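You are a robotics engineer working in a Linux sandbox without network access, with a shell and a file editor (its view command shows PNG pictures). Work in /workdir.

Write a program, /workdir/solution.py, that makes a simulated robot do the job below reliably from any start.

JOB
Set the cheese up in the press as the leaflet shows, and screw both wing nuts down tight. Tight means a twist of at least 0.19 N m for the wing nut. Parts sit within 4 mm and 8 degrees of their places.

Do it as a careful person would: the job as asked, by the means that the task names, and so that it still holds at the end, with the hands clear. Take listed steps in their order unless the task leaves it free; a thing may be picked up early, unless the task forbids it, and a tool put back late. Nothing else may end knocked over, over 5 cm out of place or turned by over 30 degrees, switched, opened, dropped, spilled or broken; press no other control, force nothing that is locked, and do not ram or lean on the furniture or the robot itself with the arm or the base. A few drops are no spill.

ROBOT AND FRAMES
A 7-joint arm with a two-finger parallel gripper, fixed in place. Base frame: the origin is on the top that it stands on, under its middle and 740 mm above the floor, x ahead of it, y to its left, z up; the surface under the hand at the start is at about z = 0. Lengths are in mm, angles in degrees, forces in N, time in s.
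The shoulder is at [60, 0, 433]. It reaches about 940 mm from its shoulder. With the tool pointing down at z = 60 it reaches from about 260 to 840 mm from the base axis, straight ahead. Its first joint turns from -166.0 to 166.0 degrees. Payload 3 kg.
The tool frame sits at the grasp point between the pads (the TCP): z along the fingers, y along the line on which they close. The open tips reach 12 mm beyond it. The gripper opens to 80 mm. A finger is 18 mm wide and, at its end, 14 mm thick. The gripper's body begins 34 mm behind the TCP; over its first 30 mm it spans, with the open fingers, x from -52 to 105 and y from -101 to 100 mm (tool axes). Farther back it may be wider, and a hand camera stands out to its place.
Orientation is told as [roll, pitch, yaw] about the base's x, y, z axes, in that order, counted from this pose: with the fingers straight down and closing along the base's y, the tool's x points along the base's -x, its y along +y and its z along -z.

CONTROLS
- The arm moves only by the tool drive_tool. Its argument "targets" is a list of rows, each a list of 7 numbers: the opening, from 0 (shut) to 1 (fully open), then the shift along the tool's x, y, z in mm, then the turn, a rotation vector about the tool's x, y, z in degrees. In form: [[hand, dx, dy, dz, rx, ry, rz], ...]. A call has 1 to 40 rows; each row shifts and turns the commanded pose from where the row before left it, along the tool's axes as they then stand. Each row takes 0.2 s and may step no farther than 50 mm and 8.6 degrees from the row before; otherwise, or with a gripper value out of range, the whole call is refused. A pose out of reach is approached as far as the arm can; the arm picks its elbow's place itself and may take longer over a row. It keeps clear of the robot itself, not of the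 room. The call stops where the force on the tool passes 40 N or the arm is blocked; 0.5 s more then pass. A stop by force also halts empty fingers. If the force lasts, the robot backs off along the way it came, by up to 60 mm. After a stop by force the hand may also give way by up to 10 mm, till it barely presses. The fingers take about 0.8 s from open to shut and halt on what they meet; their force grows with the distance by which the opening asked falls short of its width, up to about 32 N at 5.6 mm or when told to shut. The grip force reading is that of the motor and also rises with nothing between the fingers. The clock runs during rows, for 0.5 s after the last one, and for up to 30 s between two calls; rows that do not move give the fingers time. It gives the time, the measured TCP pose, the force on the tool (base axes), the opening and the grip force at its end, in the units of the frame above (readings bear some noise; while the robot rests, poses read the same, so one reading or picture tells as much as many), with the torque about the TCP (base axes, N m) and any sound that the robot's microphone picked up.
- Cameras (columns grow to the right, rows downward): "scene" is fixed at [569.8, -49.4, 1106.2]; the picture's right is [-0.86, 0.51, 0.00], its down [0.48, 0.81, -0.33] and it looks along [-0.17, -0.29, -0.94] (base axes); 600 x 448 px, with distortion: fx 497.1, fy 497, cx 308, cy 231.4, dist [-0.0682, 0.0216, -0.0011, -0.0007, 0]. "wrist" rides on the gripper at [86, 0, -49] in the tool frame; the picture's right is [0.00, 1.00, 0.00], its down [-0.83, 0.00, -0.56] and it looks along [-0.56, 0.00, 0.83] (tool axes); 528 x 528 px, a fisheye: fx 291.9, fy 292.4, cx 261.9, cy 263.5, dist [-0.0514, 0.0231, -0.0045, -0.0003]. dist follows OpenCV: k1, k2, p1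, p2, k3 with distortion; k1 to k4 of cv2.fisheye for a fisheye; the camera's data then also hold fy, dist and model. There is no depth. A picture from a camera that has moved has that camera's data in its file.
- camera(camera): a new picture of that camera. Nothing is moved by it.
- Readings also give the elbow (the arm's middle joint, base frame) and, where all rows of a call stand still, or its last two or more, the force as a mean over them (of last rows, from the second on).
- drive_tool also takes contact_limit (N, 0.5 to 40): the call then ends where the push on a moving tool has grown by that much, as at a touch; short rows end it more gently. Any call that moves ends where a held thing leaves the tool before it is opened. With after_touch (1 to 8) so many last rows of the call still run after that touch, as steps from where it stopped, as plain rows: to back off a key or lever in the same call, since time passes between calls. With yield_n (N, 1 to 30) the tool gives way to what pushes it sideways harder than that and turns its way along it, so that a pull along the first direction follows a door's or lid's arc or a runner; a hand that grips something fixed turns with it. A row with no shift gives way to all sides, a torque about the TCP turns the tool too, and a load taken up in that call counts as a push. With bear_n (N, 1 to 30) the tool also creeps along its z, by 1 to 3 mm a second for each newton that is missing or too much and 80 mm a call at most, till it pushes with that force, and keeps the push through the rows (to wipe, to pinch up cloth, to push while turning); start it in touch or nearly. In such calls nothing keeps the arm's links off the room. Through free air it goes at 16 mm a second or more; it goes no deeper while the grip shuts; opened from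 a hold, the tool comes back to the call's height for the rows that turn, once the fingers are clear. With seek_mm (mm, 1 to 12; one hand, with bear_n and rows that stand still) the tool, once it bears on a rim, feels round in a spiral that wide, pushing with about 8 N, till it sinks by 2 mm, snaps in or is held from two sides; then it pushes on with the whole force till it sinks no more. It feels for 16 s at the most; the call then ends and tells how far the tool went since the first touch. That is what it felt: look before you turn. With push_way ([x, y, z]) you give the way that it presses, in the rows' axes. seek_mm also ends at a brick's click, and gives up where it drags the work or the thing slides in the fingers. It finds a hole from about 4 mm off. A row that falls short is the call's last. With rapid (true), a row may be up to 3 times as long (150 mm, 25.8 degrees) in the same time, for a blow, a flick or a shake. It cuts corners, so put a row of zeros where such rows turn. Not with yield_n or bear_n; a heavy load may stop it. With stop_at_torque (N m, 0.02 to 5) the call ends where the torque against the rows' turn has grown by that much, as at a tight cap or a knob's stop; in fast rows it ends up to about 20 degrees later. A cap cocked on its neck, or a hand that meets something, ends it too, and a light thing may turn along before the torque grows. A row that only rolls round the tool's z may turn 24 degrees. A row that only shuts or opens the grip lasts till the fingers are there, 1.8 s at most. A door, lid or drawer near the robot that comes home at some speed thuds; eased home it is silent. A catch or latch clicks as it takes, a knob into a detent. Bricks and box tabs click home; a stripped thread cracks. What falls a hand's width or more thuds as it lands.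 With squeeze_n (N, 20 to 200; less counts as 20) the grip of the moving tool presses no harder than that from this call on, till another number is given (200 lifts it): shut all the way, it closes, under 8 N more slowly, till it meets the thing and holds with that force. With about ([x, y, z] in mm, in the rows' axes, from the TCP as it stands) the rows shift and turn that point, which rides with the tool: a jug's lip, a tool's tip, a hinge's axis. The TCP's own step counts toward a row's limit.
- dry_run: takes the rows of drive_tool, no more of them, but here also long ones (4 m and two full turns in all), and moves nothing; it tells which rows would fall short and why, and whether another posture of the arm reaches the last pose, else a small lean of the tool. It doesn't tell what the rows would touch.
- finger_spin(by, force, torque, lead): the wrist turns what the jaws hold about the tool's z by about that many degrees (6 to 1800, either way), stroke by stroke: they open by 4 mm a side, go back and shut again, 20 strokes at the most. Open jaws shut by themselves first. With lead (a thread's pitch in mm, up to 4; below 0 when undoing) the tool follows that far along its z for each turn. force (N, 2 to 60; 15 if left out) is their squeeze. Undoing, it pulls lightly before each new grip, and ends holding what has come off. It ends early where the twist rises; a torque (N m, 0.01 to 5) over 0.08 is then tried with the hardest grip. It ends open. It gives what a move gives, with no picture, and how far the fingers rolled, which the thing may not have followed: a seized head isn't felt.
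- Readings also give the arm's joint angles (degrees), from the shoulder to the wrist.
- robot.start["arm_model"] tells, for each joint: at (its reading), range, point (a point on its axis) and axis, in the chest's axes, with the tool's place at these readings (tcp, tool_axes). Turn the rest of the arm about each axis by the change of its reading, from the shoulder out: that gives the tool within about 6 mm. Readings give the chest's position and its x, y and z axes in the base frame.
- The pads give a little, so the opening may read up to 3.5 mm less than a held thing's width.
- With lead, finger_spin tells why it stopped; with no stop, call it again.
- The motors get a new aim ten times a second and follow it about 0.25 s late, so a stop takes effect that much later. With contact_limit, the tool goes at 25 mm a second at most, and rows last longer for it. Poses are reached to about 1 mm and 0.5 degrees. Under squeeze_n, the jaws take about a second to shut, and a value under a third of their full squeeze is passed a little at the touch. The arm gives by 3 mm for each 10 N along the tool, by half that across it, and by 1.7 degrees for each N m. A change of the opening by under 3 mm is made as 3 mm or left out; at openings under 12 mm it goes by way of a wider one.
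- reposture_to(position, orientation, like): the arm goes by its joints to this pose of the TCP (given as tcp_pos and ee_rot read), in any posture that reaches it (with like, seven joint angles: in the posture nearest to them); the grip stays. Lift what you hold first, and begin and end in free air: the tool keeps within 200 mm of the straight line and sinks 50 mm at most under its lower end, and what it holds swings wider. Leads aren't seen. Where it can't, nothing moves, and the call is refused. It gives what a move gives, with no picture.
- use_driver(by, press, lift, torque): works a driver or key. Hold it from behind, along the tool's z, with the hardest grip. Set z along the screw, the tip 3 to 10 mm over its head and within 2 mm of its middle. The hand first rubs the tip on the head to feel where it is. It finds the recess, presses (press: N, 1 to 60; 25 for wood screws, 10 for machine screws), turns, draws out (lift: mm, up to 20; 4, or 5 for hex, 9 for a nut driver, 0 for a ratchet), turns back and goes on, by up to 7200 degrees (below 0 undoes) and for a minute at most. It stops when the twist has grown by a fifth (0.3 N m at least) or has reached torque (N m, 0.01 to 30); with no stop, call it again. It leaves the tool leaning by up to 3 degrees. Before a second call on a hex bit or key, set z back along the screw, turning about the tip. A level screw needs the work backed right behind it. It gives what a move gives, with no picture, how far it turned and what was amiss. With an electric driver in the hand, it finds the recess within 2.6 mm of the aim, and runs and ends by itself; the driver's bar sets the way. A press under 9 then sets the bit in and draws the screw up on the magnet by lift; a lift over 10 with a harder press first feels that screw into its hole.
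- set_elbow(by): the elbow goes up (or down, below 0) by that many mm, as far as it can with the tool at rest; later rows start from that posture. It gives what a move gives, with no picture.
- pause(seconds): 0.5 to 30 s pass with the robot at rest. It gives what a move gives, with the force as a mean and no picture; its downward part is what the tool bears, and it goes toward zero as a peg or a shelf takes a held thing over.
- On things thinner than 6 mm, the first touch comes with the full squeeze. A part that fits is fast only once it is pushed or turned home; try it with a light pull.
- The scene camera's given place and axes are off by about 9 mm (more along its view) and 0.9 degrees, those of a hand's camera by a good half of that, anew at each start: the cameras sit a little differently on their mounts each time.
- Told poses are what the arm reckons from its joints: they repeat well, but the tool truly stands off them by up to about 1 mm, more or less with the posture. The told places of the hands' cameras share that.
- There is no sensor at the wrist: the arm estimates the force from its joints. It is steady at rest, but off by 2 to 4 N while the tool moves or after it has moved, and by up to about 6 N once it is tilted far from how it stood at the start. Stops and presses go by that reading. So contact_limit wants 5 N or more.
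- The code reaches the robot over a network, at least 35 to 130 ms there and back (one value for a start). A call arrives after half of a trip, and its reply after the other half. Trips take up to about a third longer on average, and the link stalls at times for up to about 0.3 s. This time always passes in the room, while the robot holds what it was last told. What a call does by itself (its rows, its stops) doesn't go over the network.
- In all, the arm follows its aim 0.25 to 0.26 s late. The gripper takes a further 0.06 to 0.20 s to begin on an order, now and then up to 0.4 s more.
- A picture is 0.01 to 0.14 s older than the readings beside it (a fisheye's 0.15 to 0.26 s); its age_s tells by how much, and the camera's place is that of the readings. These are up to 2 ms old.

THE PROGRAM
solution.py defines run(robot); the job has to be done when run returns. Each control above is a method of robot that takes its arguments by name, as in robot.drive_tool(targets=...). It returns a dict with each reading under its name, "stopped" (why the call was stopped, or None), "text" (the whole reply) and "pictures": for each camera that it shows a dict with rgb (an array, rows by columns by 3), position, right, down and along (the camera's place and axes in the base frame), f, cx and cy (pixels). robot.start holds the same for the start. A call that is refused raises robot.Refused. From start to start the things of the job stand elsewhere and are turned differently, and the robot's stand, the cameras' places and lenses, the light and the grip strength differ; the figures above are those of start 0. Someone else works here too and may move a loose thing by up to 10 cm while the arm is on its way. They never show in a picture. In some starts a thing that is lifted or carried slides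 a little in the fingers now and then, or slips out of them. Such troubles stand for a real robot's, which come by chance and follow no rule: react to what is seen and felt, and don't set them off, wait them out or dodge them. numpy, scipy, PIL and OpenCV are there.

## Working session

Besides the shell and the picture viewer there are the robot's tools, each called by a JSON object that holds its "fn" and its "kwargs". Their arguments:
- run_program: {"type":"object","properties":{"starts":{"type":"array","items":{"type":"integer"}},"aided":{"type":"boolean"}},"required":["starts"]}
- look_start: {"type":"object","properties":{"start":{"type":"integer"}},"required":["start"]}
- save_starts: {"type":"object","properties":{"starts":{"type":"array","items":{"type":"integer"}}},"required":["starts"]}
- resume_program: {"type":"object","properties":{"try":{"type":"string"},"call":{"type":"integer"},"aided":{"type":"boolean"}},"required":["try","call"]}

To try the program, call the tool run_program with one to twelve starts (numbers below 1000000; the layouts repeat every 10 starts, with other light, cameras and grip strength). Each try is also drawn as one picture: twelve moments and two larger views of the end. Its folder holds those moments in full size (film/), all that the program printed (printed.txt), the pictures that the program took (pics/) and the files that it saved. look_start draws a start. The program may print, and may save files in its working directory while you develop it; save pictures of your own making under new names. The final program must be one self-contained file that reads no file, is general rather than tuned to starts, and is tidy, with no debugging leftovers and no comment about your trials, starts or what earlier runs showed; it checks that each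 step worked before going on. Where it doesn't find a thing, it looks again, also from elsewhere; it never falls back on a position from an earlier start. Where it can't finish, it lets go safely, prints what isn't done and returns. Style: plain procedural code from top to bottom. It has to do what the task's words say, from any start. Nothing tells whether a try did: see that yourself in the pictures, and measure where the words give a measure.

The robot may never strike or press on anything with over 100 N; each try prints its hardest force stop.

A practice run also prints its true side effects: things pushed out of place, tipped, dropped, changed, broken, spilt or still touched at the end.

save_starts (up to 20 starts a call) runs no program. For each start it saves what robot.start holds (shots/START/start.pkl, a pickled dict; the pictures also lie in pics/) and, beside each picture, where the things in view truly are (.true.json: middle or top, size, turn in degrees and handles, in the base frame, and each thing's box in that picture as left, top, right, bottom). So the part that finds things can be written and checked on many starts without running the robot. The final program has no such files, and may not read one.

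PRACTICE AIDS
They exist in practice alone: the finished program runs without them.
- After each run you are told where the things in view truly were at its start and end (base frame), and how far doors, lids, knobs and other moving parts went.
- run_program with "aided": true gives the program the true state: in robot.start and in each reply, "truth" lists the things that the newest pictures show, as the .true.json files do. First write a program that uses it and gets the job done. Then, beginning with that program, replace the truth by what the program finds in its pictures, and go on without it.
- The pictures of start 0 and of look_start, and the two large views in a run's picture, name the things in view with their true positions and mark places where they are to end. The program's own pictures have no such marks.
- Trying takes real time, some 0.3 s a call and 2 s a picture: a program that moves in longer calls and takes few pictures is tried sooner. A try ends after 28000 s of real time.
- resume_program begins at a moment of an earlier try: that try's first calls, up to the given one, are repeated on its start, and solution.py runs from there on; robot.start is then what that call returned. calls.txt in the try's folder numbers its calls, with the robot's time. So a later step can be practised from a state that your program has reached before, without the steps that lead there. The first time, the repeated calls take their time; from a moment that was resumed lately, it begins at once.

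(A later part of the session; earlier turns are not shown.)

```bash
cd /workdir/dev; ls -la; wc -l p*.py devhook.py; cat mk.sh; cat p0_head.py p1_arm.py
```

```text
total 284
drwxr-xr-x 3 agent agent  4096 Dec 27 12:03 .
drwxr-xr-x 9 agent agent  4096 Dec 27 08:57 ..
-rw-r--r-- 1 agent agent  1849 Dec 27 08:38 base.py
-rw-r--r-- 1 agent agent   248 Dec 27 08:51 cal9.npy
-rw-r--r-- 1 agent agent  1556 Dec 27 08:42 cam.py
-rw-r--r-- 1 agent agent  4363 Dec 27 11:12 devhook.py
-rw-r--r-- 1 agent agent  3268 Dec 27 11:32 drop1.py
-rw-r--r-- 1 agent agent  1301 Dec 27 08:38 e1.py
-rw-r--r-- 1 agent agent  2086 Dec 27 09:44 e10.py
-rw-r--r-- 1 agent agent  1887 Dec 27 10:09 e11.py
-rw-r--r-- 1 agent agent  2003 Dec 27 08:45 e2.py
-rw-r--r-- 1 agent agent  3229 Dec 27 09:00 e3.py
-rw-r--r-- 1 agent agent  2897 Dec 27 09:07 e4.py
-rw-r--r-- 1 agent agent  2110 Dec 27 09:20 e5.py
-rw-r--r-- 1 agent agent  1633 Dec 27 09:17 e6.py
-rw-r--r-- 1 agent agent  2317 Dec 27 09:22 e7.py
-rw-r--r-- 1 agent agent  1979 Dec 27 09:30 e8.py
-rw-r--r-- 1 agent agent  3193 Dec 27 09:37 e9.py
-rw-r--r-- 1 agent agent     1 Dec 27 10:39 empty.py
-rw-r--r-- 1 agent agent  2800 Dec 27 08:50 fit0.py
-rw-r--r-- 1 agent agent   911 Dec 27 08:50 g1.py
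-rw-r--r-- 1 agent agent  3424 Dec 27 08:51 g2.py
-rw-r--r-- 1 agent agent  1177 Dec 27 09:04 g3.py
-rw-r--r-- 1 agent agent  1011 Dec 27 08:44 k2.py
-rw-r--r-- 1 agent agent  1633 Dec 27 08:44 kin.py
-rwxr-xr-x 1 agent agent   116 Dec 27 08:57 mk.sh
-rw-r--r-- 1 agent agent   925 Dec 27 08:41 mont.py
-rw-r--r-- 1 agent agent  1944 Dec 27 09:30 nutfit.py
-rw-r--r-- 1 agent agent  3077 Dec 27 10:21 off.py
drwxr-xr-x 2 agent agent  4096 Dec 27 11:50 old1
-rw-r--r-- 1 agent agent  6413 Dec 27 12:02 p0_head.py
-rw-r--r-- 1 agent agent 11420 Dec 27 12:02 p1_arm.py
-rw-r--r-- 1 agent agent 12207 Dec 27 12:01 p2_see.py
-rw-r--r-- 1 agent agent  9648 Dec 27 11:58 p3_find.py
-rw-r--r-- 1 agent agent  6751 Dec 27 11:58 p4_track.py
-rw-r--r-- 1 agent agent 14777 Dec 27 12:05 p5_parts.py
-rw-r--r-- 1 agent agent  4505 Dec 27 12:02 p6_nuts.py
-rw-r--r-- 1 agent agent  1700 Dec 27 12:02 p7_run.py
-rw-r--r-- 1 agent agent  1219 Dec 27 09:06 rings.py
-rw-r--r-- 1 agent agent  1613 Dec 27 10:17 s1.py
-rw-r--r-- 1 agent agent   876 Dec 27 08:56 t1.py
-rw-r--r-- 1 agent agent   188 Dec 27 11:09 t10.py
-rw-r--r-- 1 agent agent  2853 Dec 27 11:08 t11.py
-rw-r--r-- 1 agent agent  1142 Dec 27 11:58 t12.py
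-rw-r--r-- 1 agent agent   805 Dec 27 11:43 t13.py
-rw-r--r-- 1 agent agent  1335 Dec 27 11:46 t14.py
-rw-r--r-- 1 agent agent   531 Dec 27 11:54 t15.py
-rw-r--r-- 1 agent agent  1298 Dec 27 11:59 t16.py
-rw-r--r-- 1 agent agent  2662 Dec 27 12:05 t17.py
-rw-r--r-- 1 agent agent  1346 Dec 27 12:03 t18.py
-rw-r--r-- 1 agent agent   542 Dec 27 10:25 t2.py
-rw-r--r-- 1 agent agent  1154 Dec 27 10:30 t3.py
-rw-r--r-- 1 agent agent   295 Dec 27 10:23 t4.py
-rw-r--r-- 1 agent agent  1600 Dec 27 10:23 t5.py
-rw-r--r-- 1 agent agent   861 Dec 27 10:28 t6.py
-rw-r--r-- 1 agent agent   872 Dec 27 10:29 t7.py
-rw-r--r-- 1 agent agent  1197 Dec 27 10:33 t8.py
-rw-r--r-- 1 agent agent  1536 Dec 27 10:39 t9.py
  189 p0_head.py
  265 p1_arm.py
  261 p2_see.py
  184 p3_find.py
  158 p4_track.py
  342 p5_parts.py
  120 p6_nuts.py
   42 p7_run.py
   92 devhook.py
 1653 total
#!/bin/bash
cd /workdir/dev; cat p[0-9]_*.py devhook.py "$@" > ../solution.py; python3 -m py_compile ../solution.py
"""Set the cheese up in the press and screw both wing nuts down.

The leaflet's order: whey pan between the pins, mould in the pan, follower on
the curd, bar over both rods, a spring on each rod, a wing nut on each rod.
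Lengths are in mm, angles in degrees; poses are 4 x 4 matrices in the base frame.
"""
import contextlib
import functools
import itertools

import cv2
import numpy as np
from scipy.fft import fft2, ifft2
from scipy.optimize import least_squares
from scipy.spatial.transform import Rotation

# ---------------------------------------------------------------- the things

DECK = 32.0
ROD_X = 100.0
ROD_TOP = 220.0
BOARD_TOP = 10.0
PAN_FLOOR = 4.0
CURD_TOP = 52.0
CLUTTER = 45.0
UPRIGHT = 7.0

# A tube is (x, y, inner radius, outer radius, bottom, top); a box is (x, y,
# half length, half width, bottom, top). A thing's origin is under its middle.
TUBES = {
    "press": [(x, 0, 0, 5, DECK, ROD_TOP) for x in (-ROD_X, ROD_X)]
    + [(x, y, 0, 3.8, DECK, 44) for x in (-52.9, 52.9) for y in (-52.9, 52.9)],
    "pan": [(0, 0, 66.6, 68.3, 0.5, 20), (0, 0, 0, 66.6, 0.5, PAN_FLOOR)],
    "mould": [(0, 0, 49.5, 52.7, 0, 85), (0, 0, 0, 59.5, 0, 4), (0, 0, 0, 49.5, 0, CURD_TOP)],
    "follower": [(0, 0, 0, 47, 0.5, 14), (0, 0, 0, 18.8, 14, 60)],
    "spring": [(0, 0, 6.4, 12, 0, 36)],
    "nut": [(0, 0, 5, 10.5, 0, 14)],
    "cheese": [(0, 0, 0, 50, 3, 41)],
}
BOXES = {
    "press": [(0, 0, 129.3, 84.5, 0, DECK - 1)],
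    "bar": [(0, 0, 124.8, 20.8, 0, 24)],
    "board": [(0, 0, 85, 60, 0, BOARD_TOP)],
    "nut": [(x, 0, 8, 2.3, 8, 26) for x in (-18, 18)],
    "stand": [(-15, 47, 175, 175, 65, 100), (10, 0, 125, 100, 100, 240), (-140, 160, 30, 30, 100, 1200)],
    "leaflet": [(0, 24 * i - 84, 210, 12, 0, 33 * (i + 1)) for i in range(8)],
}
ROUND = ("pan", "mould", "follower", "spring", "cheese")

# The height of a part's foot in its place, and the height from which it is led straight down.
SEATS = {"pan": (DECK, 50), "mould": (DECK + PAN_FLOOR, 60), "follower": (DECK + PAN_FLOOR + CURD_TOP, 127),
         "bar": (148, ROD_TOP + 4), "spring": (172, ROD_TOP + 4), "nut": (209, ROD_TOP + 4)}

state = {}  # the robot, its last readings and what it holds
world = {}  # the pose of every thing that has been seen and is not in the hand


class Trouble(Exception):
    """A step did not go as it should."""


# ---------------------------------------------------------------- geometry

def pose(xyz=(0, 0, 0), yaw=0.0, pitch=0.0, roll=0.0):
    frame = np.eye(4)
    frame[:3, :3] = Rotation.from_euler("xyz", [roll, pitch, yaw], degrees=True).as_matrix()
    frame[:3, 3] = xyz
    return frame


DOWN = np.diag([-1.0, 1.0, -1.0, 1.0])
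inverse = np.linalg.inv


def hand_pose(xyz, yaw, lean=0.0):
    """Fingers down, the camera behind as seen along yaw; lean tips the fingers forward."""
    return pose(xyz, yaw, -lean) @ DOWN


def nudge(change):
    """The pose of a shift and a rotation vector."""
    frame = np.eye(4)
    frame[:3, :3] = cv2.Rodrigues(np.radians(change[3:]))[0]
    frame[:3, 3] = change[:3]
    return frame


def shifted(frame, by):
    return pose(by) @ frame


def raised(frame, by):
    return shifted(frame, (0, 0, by))


def carry(frame, points):
    return np.asarray(points, float) @ frame[:3, :3].T + frame[:3, 3]


def heading(vector):
    return np.degrees(np.arctan2(vector[1], vector[0]))


def unit(angle):
    angle = np.radians(angle)
    return np.stack([np.cos(angle), np.sin(angle), 0 * angle], -1)


def wrap(angle, period=360.0):
    return (angle + period / 2) % period - period / 2


def tilt_of(frame):
    return np.degrees(np.arccos(np.clip(frame[2, 2], -1, 1)))


def turn_between(a, b):
    return np.degrees(Rotation.from_matrix(a[:3, :3].T @ b[:3, :3]).as_rotvec())


def distance_between(a, b):
    return np.linalg.norm(a[:3, 3] - b[:3, 3])


def poses_between(a, b, step):
    """The straight way from one pose to another, in even steps."""
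    shift, turn = b[:3, 3] - a[:3, 3], turn_between(a, b)
    count = int(max(np.linalg.norm(shift) / step, np.linalg.norm(turn) / min(8.0, step / 2))) + 1
    return [shifted(a @ nudge(np.r_[0, 0, 0, part * turn]), part * shift) for part in np.linspace(0, 1, count + 1)]


def kind_of(name):
    return name.split()[0]


def spun(kind, frame, angle):
    """The same pose of a thing, with its frame spun about its axis by as much of angle as its shape allows."""
    return frame @ pose(yaw=angle if kind in ROUND else 180 * round(angle / 180))


def distance_to(kind, points):
    """Signed distance of points, given in a thing's own frame, from that thing."""
    best = np.full(points.shape[:-1], np.inf)
    x, y, z = np.moveaxis(points, -1, 0)
    gaps = [[abs(x - cx) - a, abs(y - cy) - b, np.maximum(z0 - z, z - z1)]
            for cx, cy, a, b, z0, z1 in BOXES.get(kind, [])]
    for cx, cy, inner, outer, z0, z1 in TUBES.get(kind, []):
        r = np.hypot(x - cx, y - cy)
        gaps.append([np.maximum(r - outer, inner - r if inner else -outer), np.maximum(z0 - z, z - z1)])
    for gap in map(np.array, gaps):
        best = np.minimum(best, np.linalg.norm(np.maximum(gap, 0), axis=0) + np.minimum(gap.max(0), 0))
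    return best


def segment(a, b, spacing):
    """Points along a straight edge, each followed by the edge's direction."""
    a, b = np.array(a, float), np.array(b, float)
    length = np.linalg.norm(b - a)
    count = max(2, int(length / spacing))
    steps = (np.arange(count)[:, None] + 0.5) / count
    return np.c_[a + steps * (b - a), np.tile((b - a) / length, (count, 1))]


def ring(x, y, z, radius, spacing):
    count = max(16, int(2 * np.pi * radius / spacing))
    angles = np.arange(count) * 360.0 / count
    return np.c_[[x, y, z] + radius * unit(angles), unit(angles + 90)]


def rectangle(x, y, a, b, z, spacing):
    corners = [(x + a, y + b, z), (x - a, y + b, z), (x - a, y - b, z), (x + a, y - b, z)]
    return np.vstack([segment(corners[i - 1], corners[i], spacing) for i in range(4)])


@functools.cache
def hull_points(kind):
    edges = [ring(x, y, z, r, 10) for x, y, _, r, *ends in TUBES.get(kind, []) for z in ends]
    edges += [rectangle(x, y, a, b, z, 10) for x, y, a, b, *ends in BOXES.get(kind, []) for z in ends]
    return np.vstack(edges)[:, :3]


def middle_of(kind):
    return np.array([0, 0, hull_points(kind)[:, 2].max() / 2])


def bottom_of(kind, frame):
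    return carry(frame, hull_points(kind))[:, 2].min()


# ---------------------------------------------------------------- the arm

# Balls (x, y, z, radius) that fill the hand, its camera and the last link, in tool axes.
HAND_BALLS = np.array(
    [(0, y, -55, 22) for y in range(-81, 82, 18)]
    + [(0, y, -80, 30) for y in range(-75, 76, 25)]
    + [(-38, 0, -58, 18), (-38, 0, -84, 18), (92, 0, -62, 21), (58, 0, -77, 12), (0, -75, -138, 28)]
    + [(0, 0, z, 47) for z in (-140, -180, -220, -255)], float)
# Balls of the wrist and forearm: (back along the forearm, along joint 6's axis, radius).
ARM_BALLS = np.array([(0, 0, 50), (0, 55, 52), (60, 80, 42), (120, 85, 42), (180, 55, 50),
                      (240, 10, 58), (310, 0, 60)], float)
LIMIT_MARGIN = np.array([5, 5, 5, 1.5, 5, 2, 6])
LONGEST_LEG = np.array([25, 25, 25, 25, 25, 25, 90])


def arm_at(joints):
    """A point and the axis of every joint, and the tool's pose."""
    model = state["arm"]
    turn, shift = np.eye(3), state["chest"]
    points, axes = [], []
    for axis, point, angle in zip(model["axis"], model["point"], np.radians(joints - model["at"])):
        points.append(turn @ point + shift)
        axes.append(turn @ axis)
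        step = cv2.Rodrigues(axis * angle)[0]
        shift = shift + turn @ (point - step @ point)
        turn = turn @ step
    tool = np.eye(4)
    tool[:3, :3] = turn @ model["tool_axes"].T
    tool[:3, 3] = turn @ model["tcp"] + shift
    return np.array(points), np.array(axes), tool


def joints_for(target, seed):
    """Joint angles near seed that put the tool at target, or None."""
    low, high = state["arm"]["range"].T + [LIMIT_MARGIN, -LIMIT_MARGIN]
    low[3] = 36.0
    stiffness = np.array([0.002, 0.002, 0.02, 0.002, 0.02, 0.002, 0.002])
    joints = np.clip(seed, low, high)
    for _ in range(40):
        points, axes, tool = arm_at(joints)
        twist = cv2.Rodrigues(target[:3, :3] @ tool[:3, :3].T)[0].ravel()
        error = np.r_[target[:3, 3] - tool[:3, 3], 200 * twist]
        jacobian = np.radians(np.r_[np.cross(axes, tool[:3, 3] - points).T, 200 * axes.T])
        push = jacobian.T @ error + stiffness ** 2 * (seed - joints)
        normal = jacobian.T @ jacobian + np.diag(stiffness ** 2 + 1e-5 * error @ error)
        step = np.linalg.solve(normal, push)
        free = ~(((joints <= low) & (step < 0)) | ((joints >= high) & (step > 0)))
        step[:] = 0
        step[free] = np.linalg.solve(normal[np.ix_(free, free)], push[free])
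        joints = np.clip(joints + step * min(1, 20 / (abs(step).max() + 1e-9)), low, high)
        if abs(step).max() < 0.02:
            break
    return joints if np.linalg.norm(error) < 0.5 else None


def from_shoulder(xyz):
    """Level distance and bearing of a point from the shoulder."""
    offset = np.asarray(xyz)[:2] - state["arm"]["point"][0][:2]
    return np.linalg.norm(offset), heading(offset)


def polar(distance, bearing, z):
    return np.r_[state["arm"]["point"][0][:2], z] + distance * unit(bearing)


def posture_for(target, folded=False):
    """Joint angles for a pose, elbow up. Folded, the hand hangs inside the wrist: for near things."""
    distance, bearing = from_shoulder(target[:3, 3])
    roll = bearing - heading(target[:3, 1]) + 90
    if folded:
        seed = [bearing + 5, 25, 10, 155, 150, -5, roll - 150]
    else:
        seed = [bearing, 25, 0, np.interp(distance, [300, 800], [160, 70]), 0, 25, roll]
    seed[6] = wrap(seed[6] + 45) - 45
    return joints_for(target, np.array(seed, float))


def room_at(points, ignore=()):
    """How far each point is from the nearest known thing."""
    return np.min([distance_to(kind_of(name), carry(inverse(frame), points))
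                   for name, frame in world.items() if name not in ignore], axis=0)


def room_for(joints, opening, ignore=(), grip=None, floor=-5.0):
    """The distances of the arm's parts, and of what it holds, from the things around and from a floor."""
    points, axes, tool = arm_at(joints)
    fingers = [(0, side * (opening / 2 + out), z, 9)
               for side in (-1, 1) for out, z in ((6, 3), (9, -12), (16, -26))]
    balls = np.r_[HAND_BALLS, fingers]
    centres = np.r_[carry(tool, balls[:, :3]),
                    points[5] - ARM_BALLS[:, :1] * axes[4] + ARM_BALLS[:, 1:2] * axes[5]]
    radii = np.r_[balls[:, 3], ARM_BALLS[:, 2]]
    if grip:
        load = carry(tool @ grip[1], hull_points(kind_of(grip[0])))
        centres, radii = np.r_[centres, load], np.r_[radii, np.zeros(len(load))]
    return np.minimum(room_at(centres, ignore), centres[:, 2] - floor) - radii


def swing_clearance(a, b):
    count = int(abs(b - a).max() / 2.5) + 2
    return min(room_for(q, state["gap"], grip=state["grip"], floor=CLUTTER).min() for q in np.linspace(a, b, count))


def way_is_clear(poses):
    """Whether the hand can carry its load straight from each of these poses to the next."""
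    joints = state["joints"]
    for a, b in zip(poses, poses[1:]):
        for hand in poses_between(a, b, 20):
            joints = joints_for(hand, joints)
            if joints is None or room_for(joints, state["gap"], grip=state["grip"], floor=0).min() < 6:
                return False
    return True


def stops_near(joints):
    """Postures above and beside a given one, from which the way may be clear."""
    tool = arm_at(joints)[2]
    distance, bearing = from_shoulder(tool[:3, 3])
    z = tool[2, 3]
    if abs(joints[4]) > 90:
        stops = [posture_for(hand_pose(polar(225, bearing, 215), bearing + 180), folded=True)]
        for reach, height in ((312, 345), (290, 430)):
            above = hand_pose(polar(reach, bearing, height), bearing - joints[6])
            stops.append(joints_for(above, np.array([bearing, 0, 0, 160, 0, 30, joints[6]])))
        return stops
    reach = np.clip(distance, 312, 760)
    places = [(reach, 0, height) for height in (z + 50, z + 110, 345) if z < height <= 345]
    places.append((np.clip(distance, 290, 700), 0, 430))
    if state["grip"] and z < 250:
        places += [(reach, side * np.degrees(170 / reach), z + up) for side in (-1, 1) for up in (0, 70)]
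    stops = []
    for reach, aside, height in places:
        above = pose(yaw=aside) @ tool
        above[:3, 3] = polar(reach, bearing + aside, height)
        stops.append(joints_for(above, joints + [aside, 0, 0, 0, 0, 0, 0]))
    return stops


def route_to(goal):
    """Postures to swing through, ending with goal, that keep clear of everything known."""
    start = state["joints"]
    at_ends = min(swing_clearance(start, start), swing_clearance(goal, goal)) - 1.5
    if swing_clearance(start, goal) >= min(20, at_ends):
        return [goal]
    stops = [q for q in stops_near(start) + stops_near(goal) if q is not None]
    stops = [start] + [q for q in stops if swing_clearance(q, q) > 10] + [goal]
    places = np.array([arm_at(q)[2][:3, 3] for q in stops])
    cost = (abs(np.array(stops)[:, None] - stops).max(2) + 25 + places[:, 2] * (0.2 if state["grip"] else 0))
    last = len(stops) - 1
    routes = [(0, *via, last) for count in range(4) for via in itertools.permutations(range(1, last), count)]
    routes.sort(key=lambda route: cost[route[:-1], route[1:]].sum())
    legs = {}
    for margin in (20, 10):
        for route in routes:
            for leg in zip(route, route[1:]):
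                if leg not in legs:
                    legs[leg] = swing_clearance(stops[leg[0]], stops[leg[1]])
                if legs[leg] < (min(margin, at_ends) if leg[0] == 0 or leg[1] == last else margin):
                    break
            else:
                return [stops[i] for i in route[1:]]
    raise Trouble("no clear way for the arm")


# ---------------------------------------------------------------- moving

def note(reply):
    roll, pitch, yaw = reply["ee_rot"]
    state.update(tool=pose(reply["tcp_pos"], yaw, pitch, roll) @ DOWN, gap=reply["finger_gap"],
                 joints=np.array(reply["joint angles"], float), force=np.array(reply["contact_force"]),
                 torque=np.array(reply["torque"]))
    return reply


def holds():
    return 0.4 * state["width"] < state["gap"] < 1.15 * state["width"] + 2


def drive(rows, **options):
    """Run rows of (shift, turn) with the present opening. Returns why it stopped, or None."""
    rows = [[state["opening"] / 80] + [float(v) for v in row] for row in rows]
    for first in range(0, len(rows), 40):
        stopped = note(state["robot"].drive_tool(targets=rows[first:first + 40], **options))["stopped"]
        if state["grip"] and not holds():
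            raise Trouble(f"the {kind_of(state['grip'][0])} slipped out of the fingers")
        if stopped:
            return stopped
    return None


STILL = [0.0] * 6


def rows_to(target, step):
    poses = poses_between(state["tool"], target, step)
    return [np.r_[(inverse(a) @ b)[:3, 3], turn_between(a, b)] for a, b in zip(poses, poses[1:])]


def move(target, step=25.0):
    """Go straight to a pose through free air."""
    stopped = drive(rows_to(target, step))
    if stopped or distance_between(state["tool"], target) > 6:
        raise Trouble(f"the hand did not get to its place ({stopped})")


def move_exactly(target, step=25.0):
    move(target, step)
    for _ in range(3):
        if distance_between(state["tool"], target) < 0.3 and np.linalg.norm(turn_between(state["tool"], target)) < 0.2:
            break
        drive(rows_to(target, step) + [STILL])


def feel_to(target, step=2.0):
    """Go slowly toward a pose; True if something was touched on the way. An early touch is felt twice."""
    touch = np.full(3, np.inf)
    for _ in range(4):
        if not drive(rows_to(target, step), contact_limit=7.0):
            return False
        here = state["tool"][:3, 3]
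        if np.linalg.norm(here - target[:3, 3]) < 8 or np.linalg.norm(here - touch) < 2.5:
            break
        touch = here
    return True


def set_opening(width):
    state["opening"] = float(np.clip(width, 0, 80))
    drive([STILL])


def swing(goal):
    """Go by the joints, in legs so short that the arm keeps to the planned way."""
    legs = int((abs(goal - state["joints"]) / LONGEST_LEG).max()) + 1
    for joints in np.linspace(state["joints"], goal, legs + 1)[1:]:
        tool = arm_at(joints)[2]
        angles = Rotation.from_matrix((tool @ DOWN)[:3, :3]).as_euler("xyz", degrees=True)
        try:
            reply = state["robot"].reposture_to(position=tool[:3, 3].tolist(), orientation=angles.tolist(),
                                                like=joints.tolist())
        except state["robot"].Refused as refusal:
            raise Trouble(f"the arm cannot swing there ({refusal})")
        if note(reply)["stopped"]:
            raise Trouble(f"the arm was stopped on its way ({reply['stopped']})")


def travel(goal):
    """Take the arm to the joint angles goal, round everything in the way."""
    if goal is None:
        raise Trouble("a place is out of reach")
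    for joints in route_to(goal):
        swing(joints)


def begin(robot):
    world.clear()
    world["stand"] = pose()
    state.clear()
    state.update(robot=robot, opening=80.0, grip=None, mount=np.eye(4), lost={},
                 arm={key: np.array(value, float) for key, value in robot.start["arm_model"].items()},
                 chest=np.array(robot.start["chest position"], float))
    state["arm"]["axis"] /= np.linalg.norm(state["arm"]["axis"], axis=1)[:, None]
    note(robot.start)
```

```bash
cd /workdir/dev; cat p2_see.py p3_find.py
```

```text
# ---------------------------------------------------------------- seeing

def view_of(reply, camera):
    view = dict(reply["pictures"][camera])
    view["told"] = np.eye(4)
    view["told"][:3] = np.array([view["right"], view["down"], view["along"], view["position"]], float).T
    view["image"] = cv2.GaussianBlur(view["rgb"].astype(np.float32), (0, 0), 0.6)
    view.update(on_hand=camera == "wrist", tool=state["tool"], gap=state["gap"])
    return view


def look(camera="wrist"):
    """Take a picture with the arm at rest."""
    note(state["robot"].pause(seconds=0.5))
    return view_of(state["robot"].camera(camera=camera), camera)


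def camera_of(view, mount=None):
    if not view["on_hand"]:
        return view["told"]
    return view["told"] @ (state["mount"] if mount is None else mount)


def project(view, points, mount=None):
    camera = camera_of(view, mount)
    x, y, z = np.moveaxis((points - camera[:3, 3]) @ camera[:3, :3], -1, 0)
    k = view["dist"]
    if view["model"] == "fisheye":
        r = np.hypot(x, y) + 1e-9
        angle = np.minimum(np.arctan2(r, z), 1.5)
        scale = angle * np.polyval([k[3], k[2], k[1], k[0], 1], angle ** 2) / r
        u, v = x * scale, y * scale
    else:
        x, y = (np.clip(c / np.maximum(z, 1), -1.2, 1.2) for c in (x, y))
        r = x * x + y * y
        scale = np.polyval([k[4], k[1], k[0], 1], r)
        u = x * scale + 2 * k[2] * x * y + k[3] * (r + 2 * x * x)
        v = y * scale + 2 * k[3] * x * y + k[2] * (r + 2 * y * y)
    return np.stack([view["f"] * u + view["cx"], view["fy"] * v + view["cy"]], -1)


def sample(image, pixels):
    pixels = pixels.astype(np.float32)
    return cv2.remap(image, pixels[..., 0], pixels[..., 1], cv2.INTER_LINEAR)


def blocked(points, eye, boxes, tubes, shrink=0.4):
    """Which of the sight lines from the points to the eye pass through these solids."""
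    ray = eye - points + 1e-9
    hit = np.zeros(points.shape[:-1], bool)
    for x, y, a, b, z0, z1 in boxes:
        low, high = np.array([x - a, y - b, z0]) + shrink, np.array([x + a, y + b, z1]) - shrink
        t0, t1 = (low - points) / ray, (high - points) / ray
        hit |= np.maximum(np.minimum(t0, t1).max(-1), 0) < np.minimum(np.maximum(t0, t1).min(-1), 1)
    for x, y, inner, outer, z0, z1 in tubes:
        t0, t1 = ((z - points[..., 2]) / ray[..., 2] for z in (z0 + shrink, z1 - shrink))
        first, last = np.maximum(np.minimum(t0, t1), 0), np.minimum(np.maximum(t0, t1), 1)
        flat, way = points[..., :2] - (x, y), ray[..., :2]
        nearest = np.clip(-(flat * way).sum(-1) / (way * way).sum(-1), first, last)
        near, r0, r1 = (np.linalg.norm(flat + t[..., None] * way, axis=-1) for t in (nearest, first, last))
        hit |= (first < last) & (near < outer - shrink) & (np.maximum(r0, r1) > inner + shrink)
    return hit


def in_sight(view, points, things):
    """Which points lie in the picture, hidden neither by the hand nor by any of the things."""
    pixels = project(view, points)
    size = np.array(view["rgb"].shape[1::-1])
    seen = ((pixels > 4) & (pixels < size - 5)).all(-1)
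    eye = camera_of(view)[:3, 3]
    solids = [(frame, BOXES.get(kind_of(name), []), TUBES.get(kind_of(name), []))
              for name, frame in things.items() if name != "leaflet"]
    if view["on_hand"]:
        seen &= np.linalg.norm(pixels - (view["cx"], view["cy"]), axis=-1) < 284
        half = view["gap"] / 2
        hand = [(0, 0, 25, 105, -110, -31)]
        for side in (-1, 1):
            hand += [(0, side * (half + 8), 10, 7.5, -12, 13), (0, side * (half + 17), 13, 14, -36, -8)]
        solids.append((view["tool"], hand, []))
    for frame, boxes, tubes in solids:
        back = inverse(frame)
        seen &= ~blocked(carry(back, points), carry(back, eye), boxes, tubes)
    return seen


LEAFLET = np.array([(-210, -96, 0), (210, -96, 0), (210, 96, 265), (-210, 96, 265)])
WING = [(9, 3.5), (21.8, 9), (25.8, 20), (22.5, 27), (15, 26.2), (8, 14)]
NUT_PARTS = [np.vstack([ring(0, 0, 0, 12, 3), ring(0, 0, 14, 9.5, 3)])[:, :3]] + [
    np.array([(side * x, y, z) for x, z in WING for y in (-2.25, 2.25)]) for side in (-1, 1)]


def silhouette(parts, eye):
    """The outer contour, seen from eye, of a thing that is made of convex parts."""
    axes = np.linalg.svd(eye[None])[2]

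    def flat(points):
        local = (points - eye) @ axes.T
        return (100 * local[:, 1:] / local[:, :1]).astype(np.float32)

    loops = [part[cv2.convexHull(flat(part), returnPoints=False)[:, 0]] for part in parts]
    edges = []
    for loop in loops:
        edge = np.vstack([segment(a, b, 1.2) for a, b in zip(loop, np.roll(loop, 1, 0))])
        others = [flat(other) for other in loops if other is not loop]
        edges.append(edge[[all(cv2.pointPolygonTest(other, tuple(spot), True) < -0.3 for other in others)
                           for spot in flat(edge[:, :3])]])
    return np.vstack(edges)


def outline(kind, eye):
    """The edges of a thing that stand out when seen from eye: points, each with its direction."""
    edges = []

    def rim(x, y, z, radius, facing, spacing):
        """facing: 1 keeps the half toward the eye, -1 the other half, 0 all of it."""
        edge = ring(x, y, z, radius, spacing)
        outward = (edge[:, :2] - (x, y)) / radius
        edges.append(edge[facing * ((eye[:2] - edge[:, :2]) * outward).sum(1) >= 0])

    def flanks(x, y, radius, z0, z1, spacing):
        reach = np.linalg.norm(eye[:2] - (x, y))
        if reach > 1.5 * radius:
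            for side in (-1, 1):
                foot = (x, y, 0) + radius * unit(heading(eye[:2] - (x, y))
                                                 + side * np.degrees(np.arccos(radius / reach)))
                edges.append(segment(foot + (0, 0, z0), foot + (0, 0, z1), spacing))

    if kind in ("press", "bar", "board"):
        _, _, a, b, _, top = BOXES[kind][0]
        edge = rectangle(0, 0, a, b, top, 6 if kind == "press" else 3)
        outward = np.c_[edge[:, 4], -edge[:, 3]]
        if kind == "press":
            edge[((eye[:2] - edge[:, :2]) * outward).sum(1) > 0, 2] = 0
        edges.append(edge)
    if kind == "press":
        for x in (-ROD_X, ROD_X):
            flanks(x, 0, 5, 60, ROD_TOP - 4, 6)
            rim(x, 0, ROD_TOP - 0.7, 4.8, -1, 1.5)
    elif kind == "bar":
        for x in (-ROD_X, ROD_X):
            rim(x, 0, 24, 6, 0, 1)
    elif kind == "spring":
        for z, facing in ((36, -1 if eye[2] > 36 else 1), (0, -1 if eye[2] < 0 else 1)):
            rim(0, 0, z, 12, facing, 0.8)
            if facing < 0 and abs(eye[2] - z) > 0.25 * np.linalg.norm(eye[:2]):
                rim(0, 0, z, 6.4, 0, 0.8)
        flanks(0, 0, 12, 0, 36, 0.8)
    elif kind == "pan":
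        rim(0, 0, 20, 68.3, -1, 4)
        rim(0, 0, 0, 68.3, 1, 4)
        rim(0, 0, 4.2, 64.8, -1, 4)
        flanks(0, 0, 68.3, 0, 20, 4)
    elif kind == "mould":
        rim(0, 0, 85, 52.7, -1, 3.5)
        rim(0, 0, 85, 49.5, 1, 3.5)
        rim(0, 0, 0, 59.5, 1, 3.5)
        flanks(0, 0, 52.7, 30, 85, 3.5)
    elif kind == "follower":
        rim(0, 0, 60, 18.8, 0, 2)
        rim(0, 0, 14, 47, 0, 3)
        rim(0, 0, 1, 47, 1, 3)
        flanks(0, 0, 18.8, 18, 58, 3)
    elif kind == "cheese":
        rim(0, 0, 41, 50, -1, 4)
        rim(0, 0, 3, 50, 1, 4)
    elif kind == "nut":
        edges.append(silhouette(NUT_PARTS, eye))
    elif kind == "leaflet":
        edges += [segment(a, b, 10) for a, b in zip(LEAFLET, np.roll(LEAFLET, 1, 0))]
    return np.vstack(edges)


def visible_edges(name, frame, view):
    edges = outline(kind_of(name), carry(inverse(frame), camera_of(view)[:3, 3]))
    things = {**world, name: frame}
    if kind_of(name) == "nut":
        del things[name]
    if state["grip"] and state["grip"][0] != name:
        things[state["grip"][0]] = view["tool"] @ state["grip"][1]
    return edges[in_sight(view, carry(frame, edges[:, :3]), things)]


def edge_profiles(view, frame, edges, offsets):
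    """Where the edges fall in the picture, their normals, and the contrast at offsets along those."""
    pixels = project(view, carry(frame, edges[:, :3]))
    along = project(view, carry(frame, edges[:, :3] + 0.2 * edges[:, 3:])) - pixels
    along /= np.linalg.norm(along, axis=1)[:, None] + 1e-9
    normal = np.c_[-along[:, 1], along[:, 0]]
    spots = pixels[:, None] + offsets[:, None] * normal[:, None]
    step = sum(sign * sample(view["image"], spots + (sign * 0.5 * normal + aside * along)[:, None])
               for sign in (-1, 1) for aside in (-1, 0, 1))
    return pixels, normal, np.linalg.norm(step, axis=2) / 3


def match_edges(view, frame, edges, reach):
    """The picture's edge next to each edge point: its place, its normal and whether there is one."""
    offsets = np.arange(-reach - 0.5, reach + 0.6, 0.5)
    pixels, normal, contrast = edge_profiles(view, frame, edges, offsets)
    peak = (contrast[:, 1:-1] >= contrast[:, :-2]) & (contrast[:, 1:-1] > contrast[:, 2:])
    best = np.argmax(peak * contrast[:, 1:-1] * np.exp(-0.5 * (offsets[1:-1] / reach) ** 2), axis=1)
    rows = np.arange(len(edges))
    before, top, after = (contrast[rows, best + i] for i in range(3))
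    offset = offsets[best + 1] + 0.25 * np.clip((before - after) / (before - 2 * top + after - 1e-9), -1, 1)
    return pixels + offset[:, None] * normal, normal, peak[rows, best] & (top > 6)


# How far (x, y, z, and turns about them) a pose may be expected to lie from its first guess.
STANDING = (20, 20, 0, 0, 0, 10)
FREE = (8, 8, 8, 8, 8, 8)


def fit(name, guess, views, spread=STANDING, reaches=(5, 3, 2, 1.5), pivot=None, near=None, calibrate=False):
    """Fit a thing's outline to the pictures. Returns its pose and the share of edge points that agree.

    The spread is counted in the axes of pivot, or of the thing. With near, only the edges close to
    that point of the thing count. With calibrate, the wrist camera's place on its mount is fitted too.
    """
    spread = np.r_[spread, np.array([8, 8, 8, 1, 1, 1]) * calibrate]
    spread[5] *= kind_of(name) not in ROUND
    pivot = guess if pivot is None else pivot
    from_pivot, first_mount = inverse(pivot) @ guess, state["mount"]

    def poses(values):
        return pivot @ nudge(spread[:6] * values[:6]) @ from_pivot, first_mount @ nudge(spread[6:] * values[6:])

    def misfit(values, matches):
        frame, mount = poses(values)
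        return np.concatenate([((project(view, carry(frame, points), mount) - spots) * normal).sum(1)
                               for view, points, spots, normal in matches] + [0.5 * values])

    frame, change, share = guess, np.zeros(12), 0.0
    for reach in reaches:
        matches, count = [], 0
        for view in views:
            edges = visible_edges(name, frame, view)
            if near is not None:
                edges = edges[np.linalg.norm(edges[:, :3] - near, axis=1) < 45]
            count += len(edges)
            if len(edges):
                spots, normal, found = match_edges(view, frame, edges, reach)
                matches.append((view, edges[found, :3], spots[found], normal[found]))
        if sum(len(match[1]) for match in matches) < 10:
            return guess, 0.0
        result = least_squares(misfit, change, args=(matches,), loss="cauchy", f_scale=max(0.4, reach / 4),
                               max_nfev=25)
        change = result.x
        frame, state["mount"] = poses(change)
        share = (abs(result.fun[:-12]) < 0.8).sum() / max(count, 50 if near is None else 15)
    return frame, share


def fit_near(name, guess, views, spread, pivot=None):
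    """The best of several fits, begun to all sides of the guess."""
    pivot = guess if pivot is None else pivot
    starts = [np.zeros(6)] + [side * 0.8 * step for step in np.diag(spread) if step.max() > 2 for side in (-1, 1)]
    fits = [fit(name, pivot @ nudge(start) @ inverse(pivot) @ guess, views, spread, reaches, pivot)
            for start in starts for reaches in ((3, 2, 1.5), (10, 6, 4, 2.5, 1.5))]
    return max(fits, key=lambda found: found[1] - 0.005 * (np.linalg.norm(turn_between(guess, found[0]))
                                                           + distance_between(guess, found[0])))


# ---------------------------------------------------------------- finding

# A thing's tint, as the logarithms of red over green and of blue over green.
TINTS = {"press": (0.38, -0.3), "pan": (0.04, -0.04), "mould": (0, -0.07), "follower": (0.09, -0.27),
         "bar": (0.46, -0.4), "board": (0.42, -0.38), "leaflet": (0, -0.05), "spring": (-0.42, 0.5),
         "nut": (0.42, -0.65), "cheese": (0.15, -0.58)}
TABLE_TINT = np.array([0.14, -0.22])
# The share of its outline that has to agree with the picture for a thing to count as seen.
SURE = {"press": 0.42, "pan": 0.5, "mould": 0.45, "follower": 0.55, "bar": 0.55, "board": 0.5,
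        "leaflet": 0.3, "spring": 0.5, "nut": 0.5, "cheese": 0.45}


def tint_of(colours):
    logs = np.log(colours + 8)
    return logs[..., ::2] - logs[..., 1:2]


def stencil(kind):
    """The level edges by which a thing is searched for, the search's cell size and its step of turn."""
    if kind == "press":
        return [rectangle(0, 0, 129.3, 84.5, 31, 3), rectangle(0, 0, 129.3, 84.5, 0, 6)], 4, 3
    if kind == "bar":
        return [rectangle(0, 0, 124.8, 20.8, 24, 4)] + [ring(x, 0, 24, 6, 1) for x in (-ROD_X, ROD_X)], 2.5, 2
    if kind == "board":
        return [rectangle(0, 0, 85, 60, BOARD_TOP - 2, 3)], 3, 3
    if kind == "leaflet":
        return [segment(*LEAFLET[:2], 8)] + [segment((x, -77, 28), (x, -57, 28), 1.5) for x in (-210, 210)], 4, 2
    if kind == "nut":
        wings = [rectangle(x, 0, 7, 2.3, 22, 1.5) for x in (-19, 19)]
        return [ring(0, 0, 14, 9.5, 2), ring(0, 0, 0, 12, 3)] + wings, 1, 8
    rings = {"pan": [(20, 67.5)], "mould": [(85, 52), (0, 59.5)], "follower": [(14, 47), (60, 18.8)],
             "spring": [(36, 12), (36, 6.4)], "cheese": [(41, 50), (3, 50)]}[kind]
    return [ring(0, 0, z, radius, radius / 16) for z, radius in rings], min(2.5, rings[0][1] / 10), 360


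def edge_map(kind, view, points):
    """Edges next to a thing's tint on a level grid, as complex numbers of twice the normal's angle."""
    seen = cv2.erode(in_sight(view, points, {}).astype(np.uint8), np.ones((5, 5)))
    image = cv2.GaussianBlur(sample(view["image"], project(view, points)), (0, 0), 0.8)
    alike = np.exp(-((tint_of(image) - TINTS[kind]) ** 2).sum(2) / 0.2 ** 2)
    slope = cv2.Sobel(image, -1, 1, 0) + 1j * cv2.Sobel(image, -1, 0, 1)
    edges = (slope ** 2).sum(2) / ((abs(slope) ** 2).sum(2) + 80.0 ** 2)
    return (seen * cv2.dilate(cv2.blur(alike, (3, 3)), np.ones((7, 7))) * edges).astype(np.complex64)


def level_grid(kind, radius, cell):
    """A grid about the origin, wide enough for a thing anywhere within radius."""
    half = int((radius + np.linalg.norm(hull_points(kind), axis=1).max()) / cell) + 3
    steps = (np.arange(cv2.getOptimalDFTSize(2 * half)) - half) * cell
    return np.stack(np.broadcast_arrays(steps, steps[:, None], 0), -1)


def spectrum(points, directions, grid):
    """The filter that sums an edge map along these edges."""
    marks = np.zeros(grid.shape[:2], np.complex64)
    spots = np.round(points / (grid[0, 1, 0] - grid[0, 0, 0])).astype(int) % len(grid)
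    np.add.at(marks, (spots[:, 1], spots[:, 0]), -np.exp(2j * np.arctan2(directions[:, 1], directions[:, 0])))
    return fft2(marks).conj()


def peaks(trials, grid, radius, count, apart):
    """The best poses and their scores, from trials of a pose and its scores when shifted over the grid."""
    best, winner, poses = np.zeros(grid.shape[:2]), np.zeros(grid.shape[:2], int), []
    for frame, score in trials:
        winner[score > best] = len(poses)
        best = np.maximum(best, score)
        poses.append(frame)
    best[np.linalg.norm(grid, axis=2) > radius] = 0
    found = []
    for _ in range(count):
        spot = np.unravel_index(best.argmax(), best.shape)
        found.append((shifted(poses[winner[spot]], grid[spot]), best[spot]))
        best[np.linalg.norm(grid - grid[spot], axis=2) < apart] = 0
    return found


def upright_trials(kind, views, around, grid):
    """Scores of a thing that stands at the height of around, in each of its turns."""
    edges, _, step = stencil(kind)
    edges = np.vstack(edges)
    layers = {z: fft2(sum(edge_map(kind, view, grid + around + (0, 0, z)) for view in views))
              for z in set(edges[:, 2])}
    for turn in range(0, 360 if kind == "leaflet" else 180, step):
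        points, directions = (carry(pose(yaw=turn), part) for part in (edges[:, :3], edges[:, 3:]))
        total = sum(layer * spectrum(points[edges[:, 2] == z], directions[edges[:, 2] == z], grid)
                    for z, layer in layers.items())
        yield pose(around, turn), ifft2(total).real / len(edges)


def attitudes(kind):
    """The ways in which a part may lie after a fall."""
    if kind == "bar":
        return [pose(yaw=yaw, pitch=pitch) for yaw in range(0, 180, 3) for pitch in (-12, 0, 12)]
    tilts = {"spring": (45, 90), "nut": (40, 90, 121), "follower": (15, 30, 45)}.get(kind, (12, 24))
    upright = [pose(yaw=yaw) for yaw in range(0, 180, 10 if kind == "nut" else 180)]
    return upright + [pose(yaw=yaw, roll=tilt) for tilt in tilts for yaw in range(0, 360, 30 if tilt < 60 else 10)]


def fallen_trials(kind, views, around, grid, heights):
    """Scores of a part whose middle is near around and at one of the heights, in each of its attitudes."""
    layers = {z: [fft2(edge_map(kind, view, grid + (*around[:2], z))) for view in views] for z in heights}
    for attitude in attitudes(kind):
        frame = attitude @ pose(-middle_of(kind))
        filters, count = [], 0
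        for view in views:
            eye = camera_of(view)[:3, 3] - around
            edges = outline(kind, carry(inverse(frame), eye))
            ends = carry(frame, [edges[:, :3], edges[:, :3] + edges[:, 3:]])
            cast = eye + (ends - eye) * eye[2] / (eye[2] - ends[..., 2:])
            filters.append(spectrum(cast[0], cast[1] - cast[0], grid))
            count += len(edges)
        for z in heights:
            if z + bottom_of(kind, frame) > -10:
                total = sum(layer * one for layer, one in zip(layers[z], filters))
                yield shifted(frame, (*around[:2], z)), ifft2(total).real / count


def tint_at(views, frame, edges):
    points = carry(frame, edges[:, :3])
    tints = np.vstack([tint_of(sample(view["image"], project(view, points)[None])[0])[in_sight(view, points, {})]
                       for view in views])
    return np.median(tints, axis=0) if len(tints) > 10 else np.full(2, np.nan)


def stands_out(kind, frame, views):
    """Whether a straight-edged thing at this pose differs in tint from the table round it as it should."""
    if kind == "leaflet":
        inside, outside = segment((-200, -88, 11), (200, 0, 132), 8), segment((-200, -115, 0), (200, -115, 0), 8)
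    elif kind in ("press", "bar", "board"):
        _, _, a, b, _, top = BOXES[kind][0]
        inside, outside = rectangle(0, 0, a - 8, b - 8, top, 8), rectangle(0, 0, a + 25, b + 25, 0, 8)
    else:
        return True
    inside, outside = tint_at(views, frame, inside), tint_at(views, frame, outside)
    contrast = TINTS[kind] - TABLE_TINT
    return (inside - outside) @ contrast > 0.5 * contrast @ contrast and abs(outside - TABLE_TINT).max() < 0.2


def is_free(name, frame):
    """Whether a thing at this pose would be clear of all the other things."""
    body = carry(frame, hull_points(kind_of(name)) * 0.86 + (0, 0, 3))
    return room_at(body, ignore=[name] + riders_of(name)).min() > -1


def riders_of(name):
    """The things that stand on the press or on the peg board."""
    if name not in ("press", "board") or name not in world:
        return []
    return [other for other, frame in world.items() if other != name and frame[2, 3] > 5
            and distance_to(name, carry(inverse(world[name]), np.r_[frame[:2, 3], 5])) < 0]


def find(name, views, around, radius):
    """Search the pictures for an upright thing at the height of around. Returns its pose, or None."""
    kind, found = kind_of(name), []
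    cell = stencil(kind)[1]
    grid = level_grid(kind, radius, cell)
    for guess, score in peaks(upright_trials(kind, views, np.asarray(around, float), grid), grid, radius, 5, 10 * cell):
        if score > 0.1 and is_free(name, guess) and stands_out(kind, guess, views):
            frame, share = fit(name, guess, views)
            if share > SURE[kind]:
                found.append((score * share, frame))
    return max(found, key=lambda entry: entry[0])[1] if found else None


def find_fallen(name, views, around, radius):
    """Search the pictures for a part that may lie in any way and on anything. Returns its pose, or None."""
    kind, found = kind_of(name), []
    middle, cell = middle_of(kind), stencil(kind)[1]
    wide, close = level_grid(kind, radius, cell), level_grid(kind, 25, cell)
    heights = np.arange(10, max(135, SEATS[kind][0] + 40), 15)
    for rough, _ in peaks(fallen_trials(kind, views, np.r_[around[:2], 30], wide, heights), wide, radius, 6, 25):
        centre = carry(rough, middle)
        trials = fallen_trials(kind, views, centre, close, centre[2] + np.arange(-18, 19, 6))
        for guess, score in peaks(trials, close, 25, 3, 4):
            if score > 0.1:
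                frame, share = fit(name, guess, views, FREE, pivot=guess @ pose(middle))
                if is_free(name, frame) and bottom_of(kind, frame) > -8:
                    found.append((score * share, frame, score, share))
    state['found']=sorted(found, key=lambda entry: -entry[0])
    found = [e for e in found if e[3] > SURE[kind] and e[2] > 0.15]
    return max(found, key=lambda entry: entry[0])[1] if found else None
```

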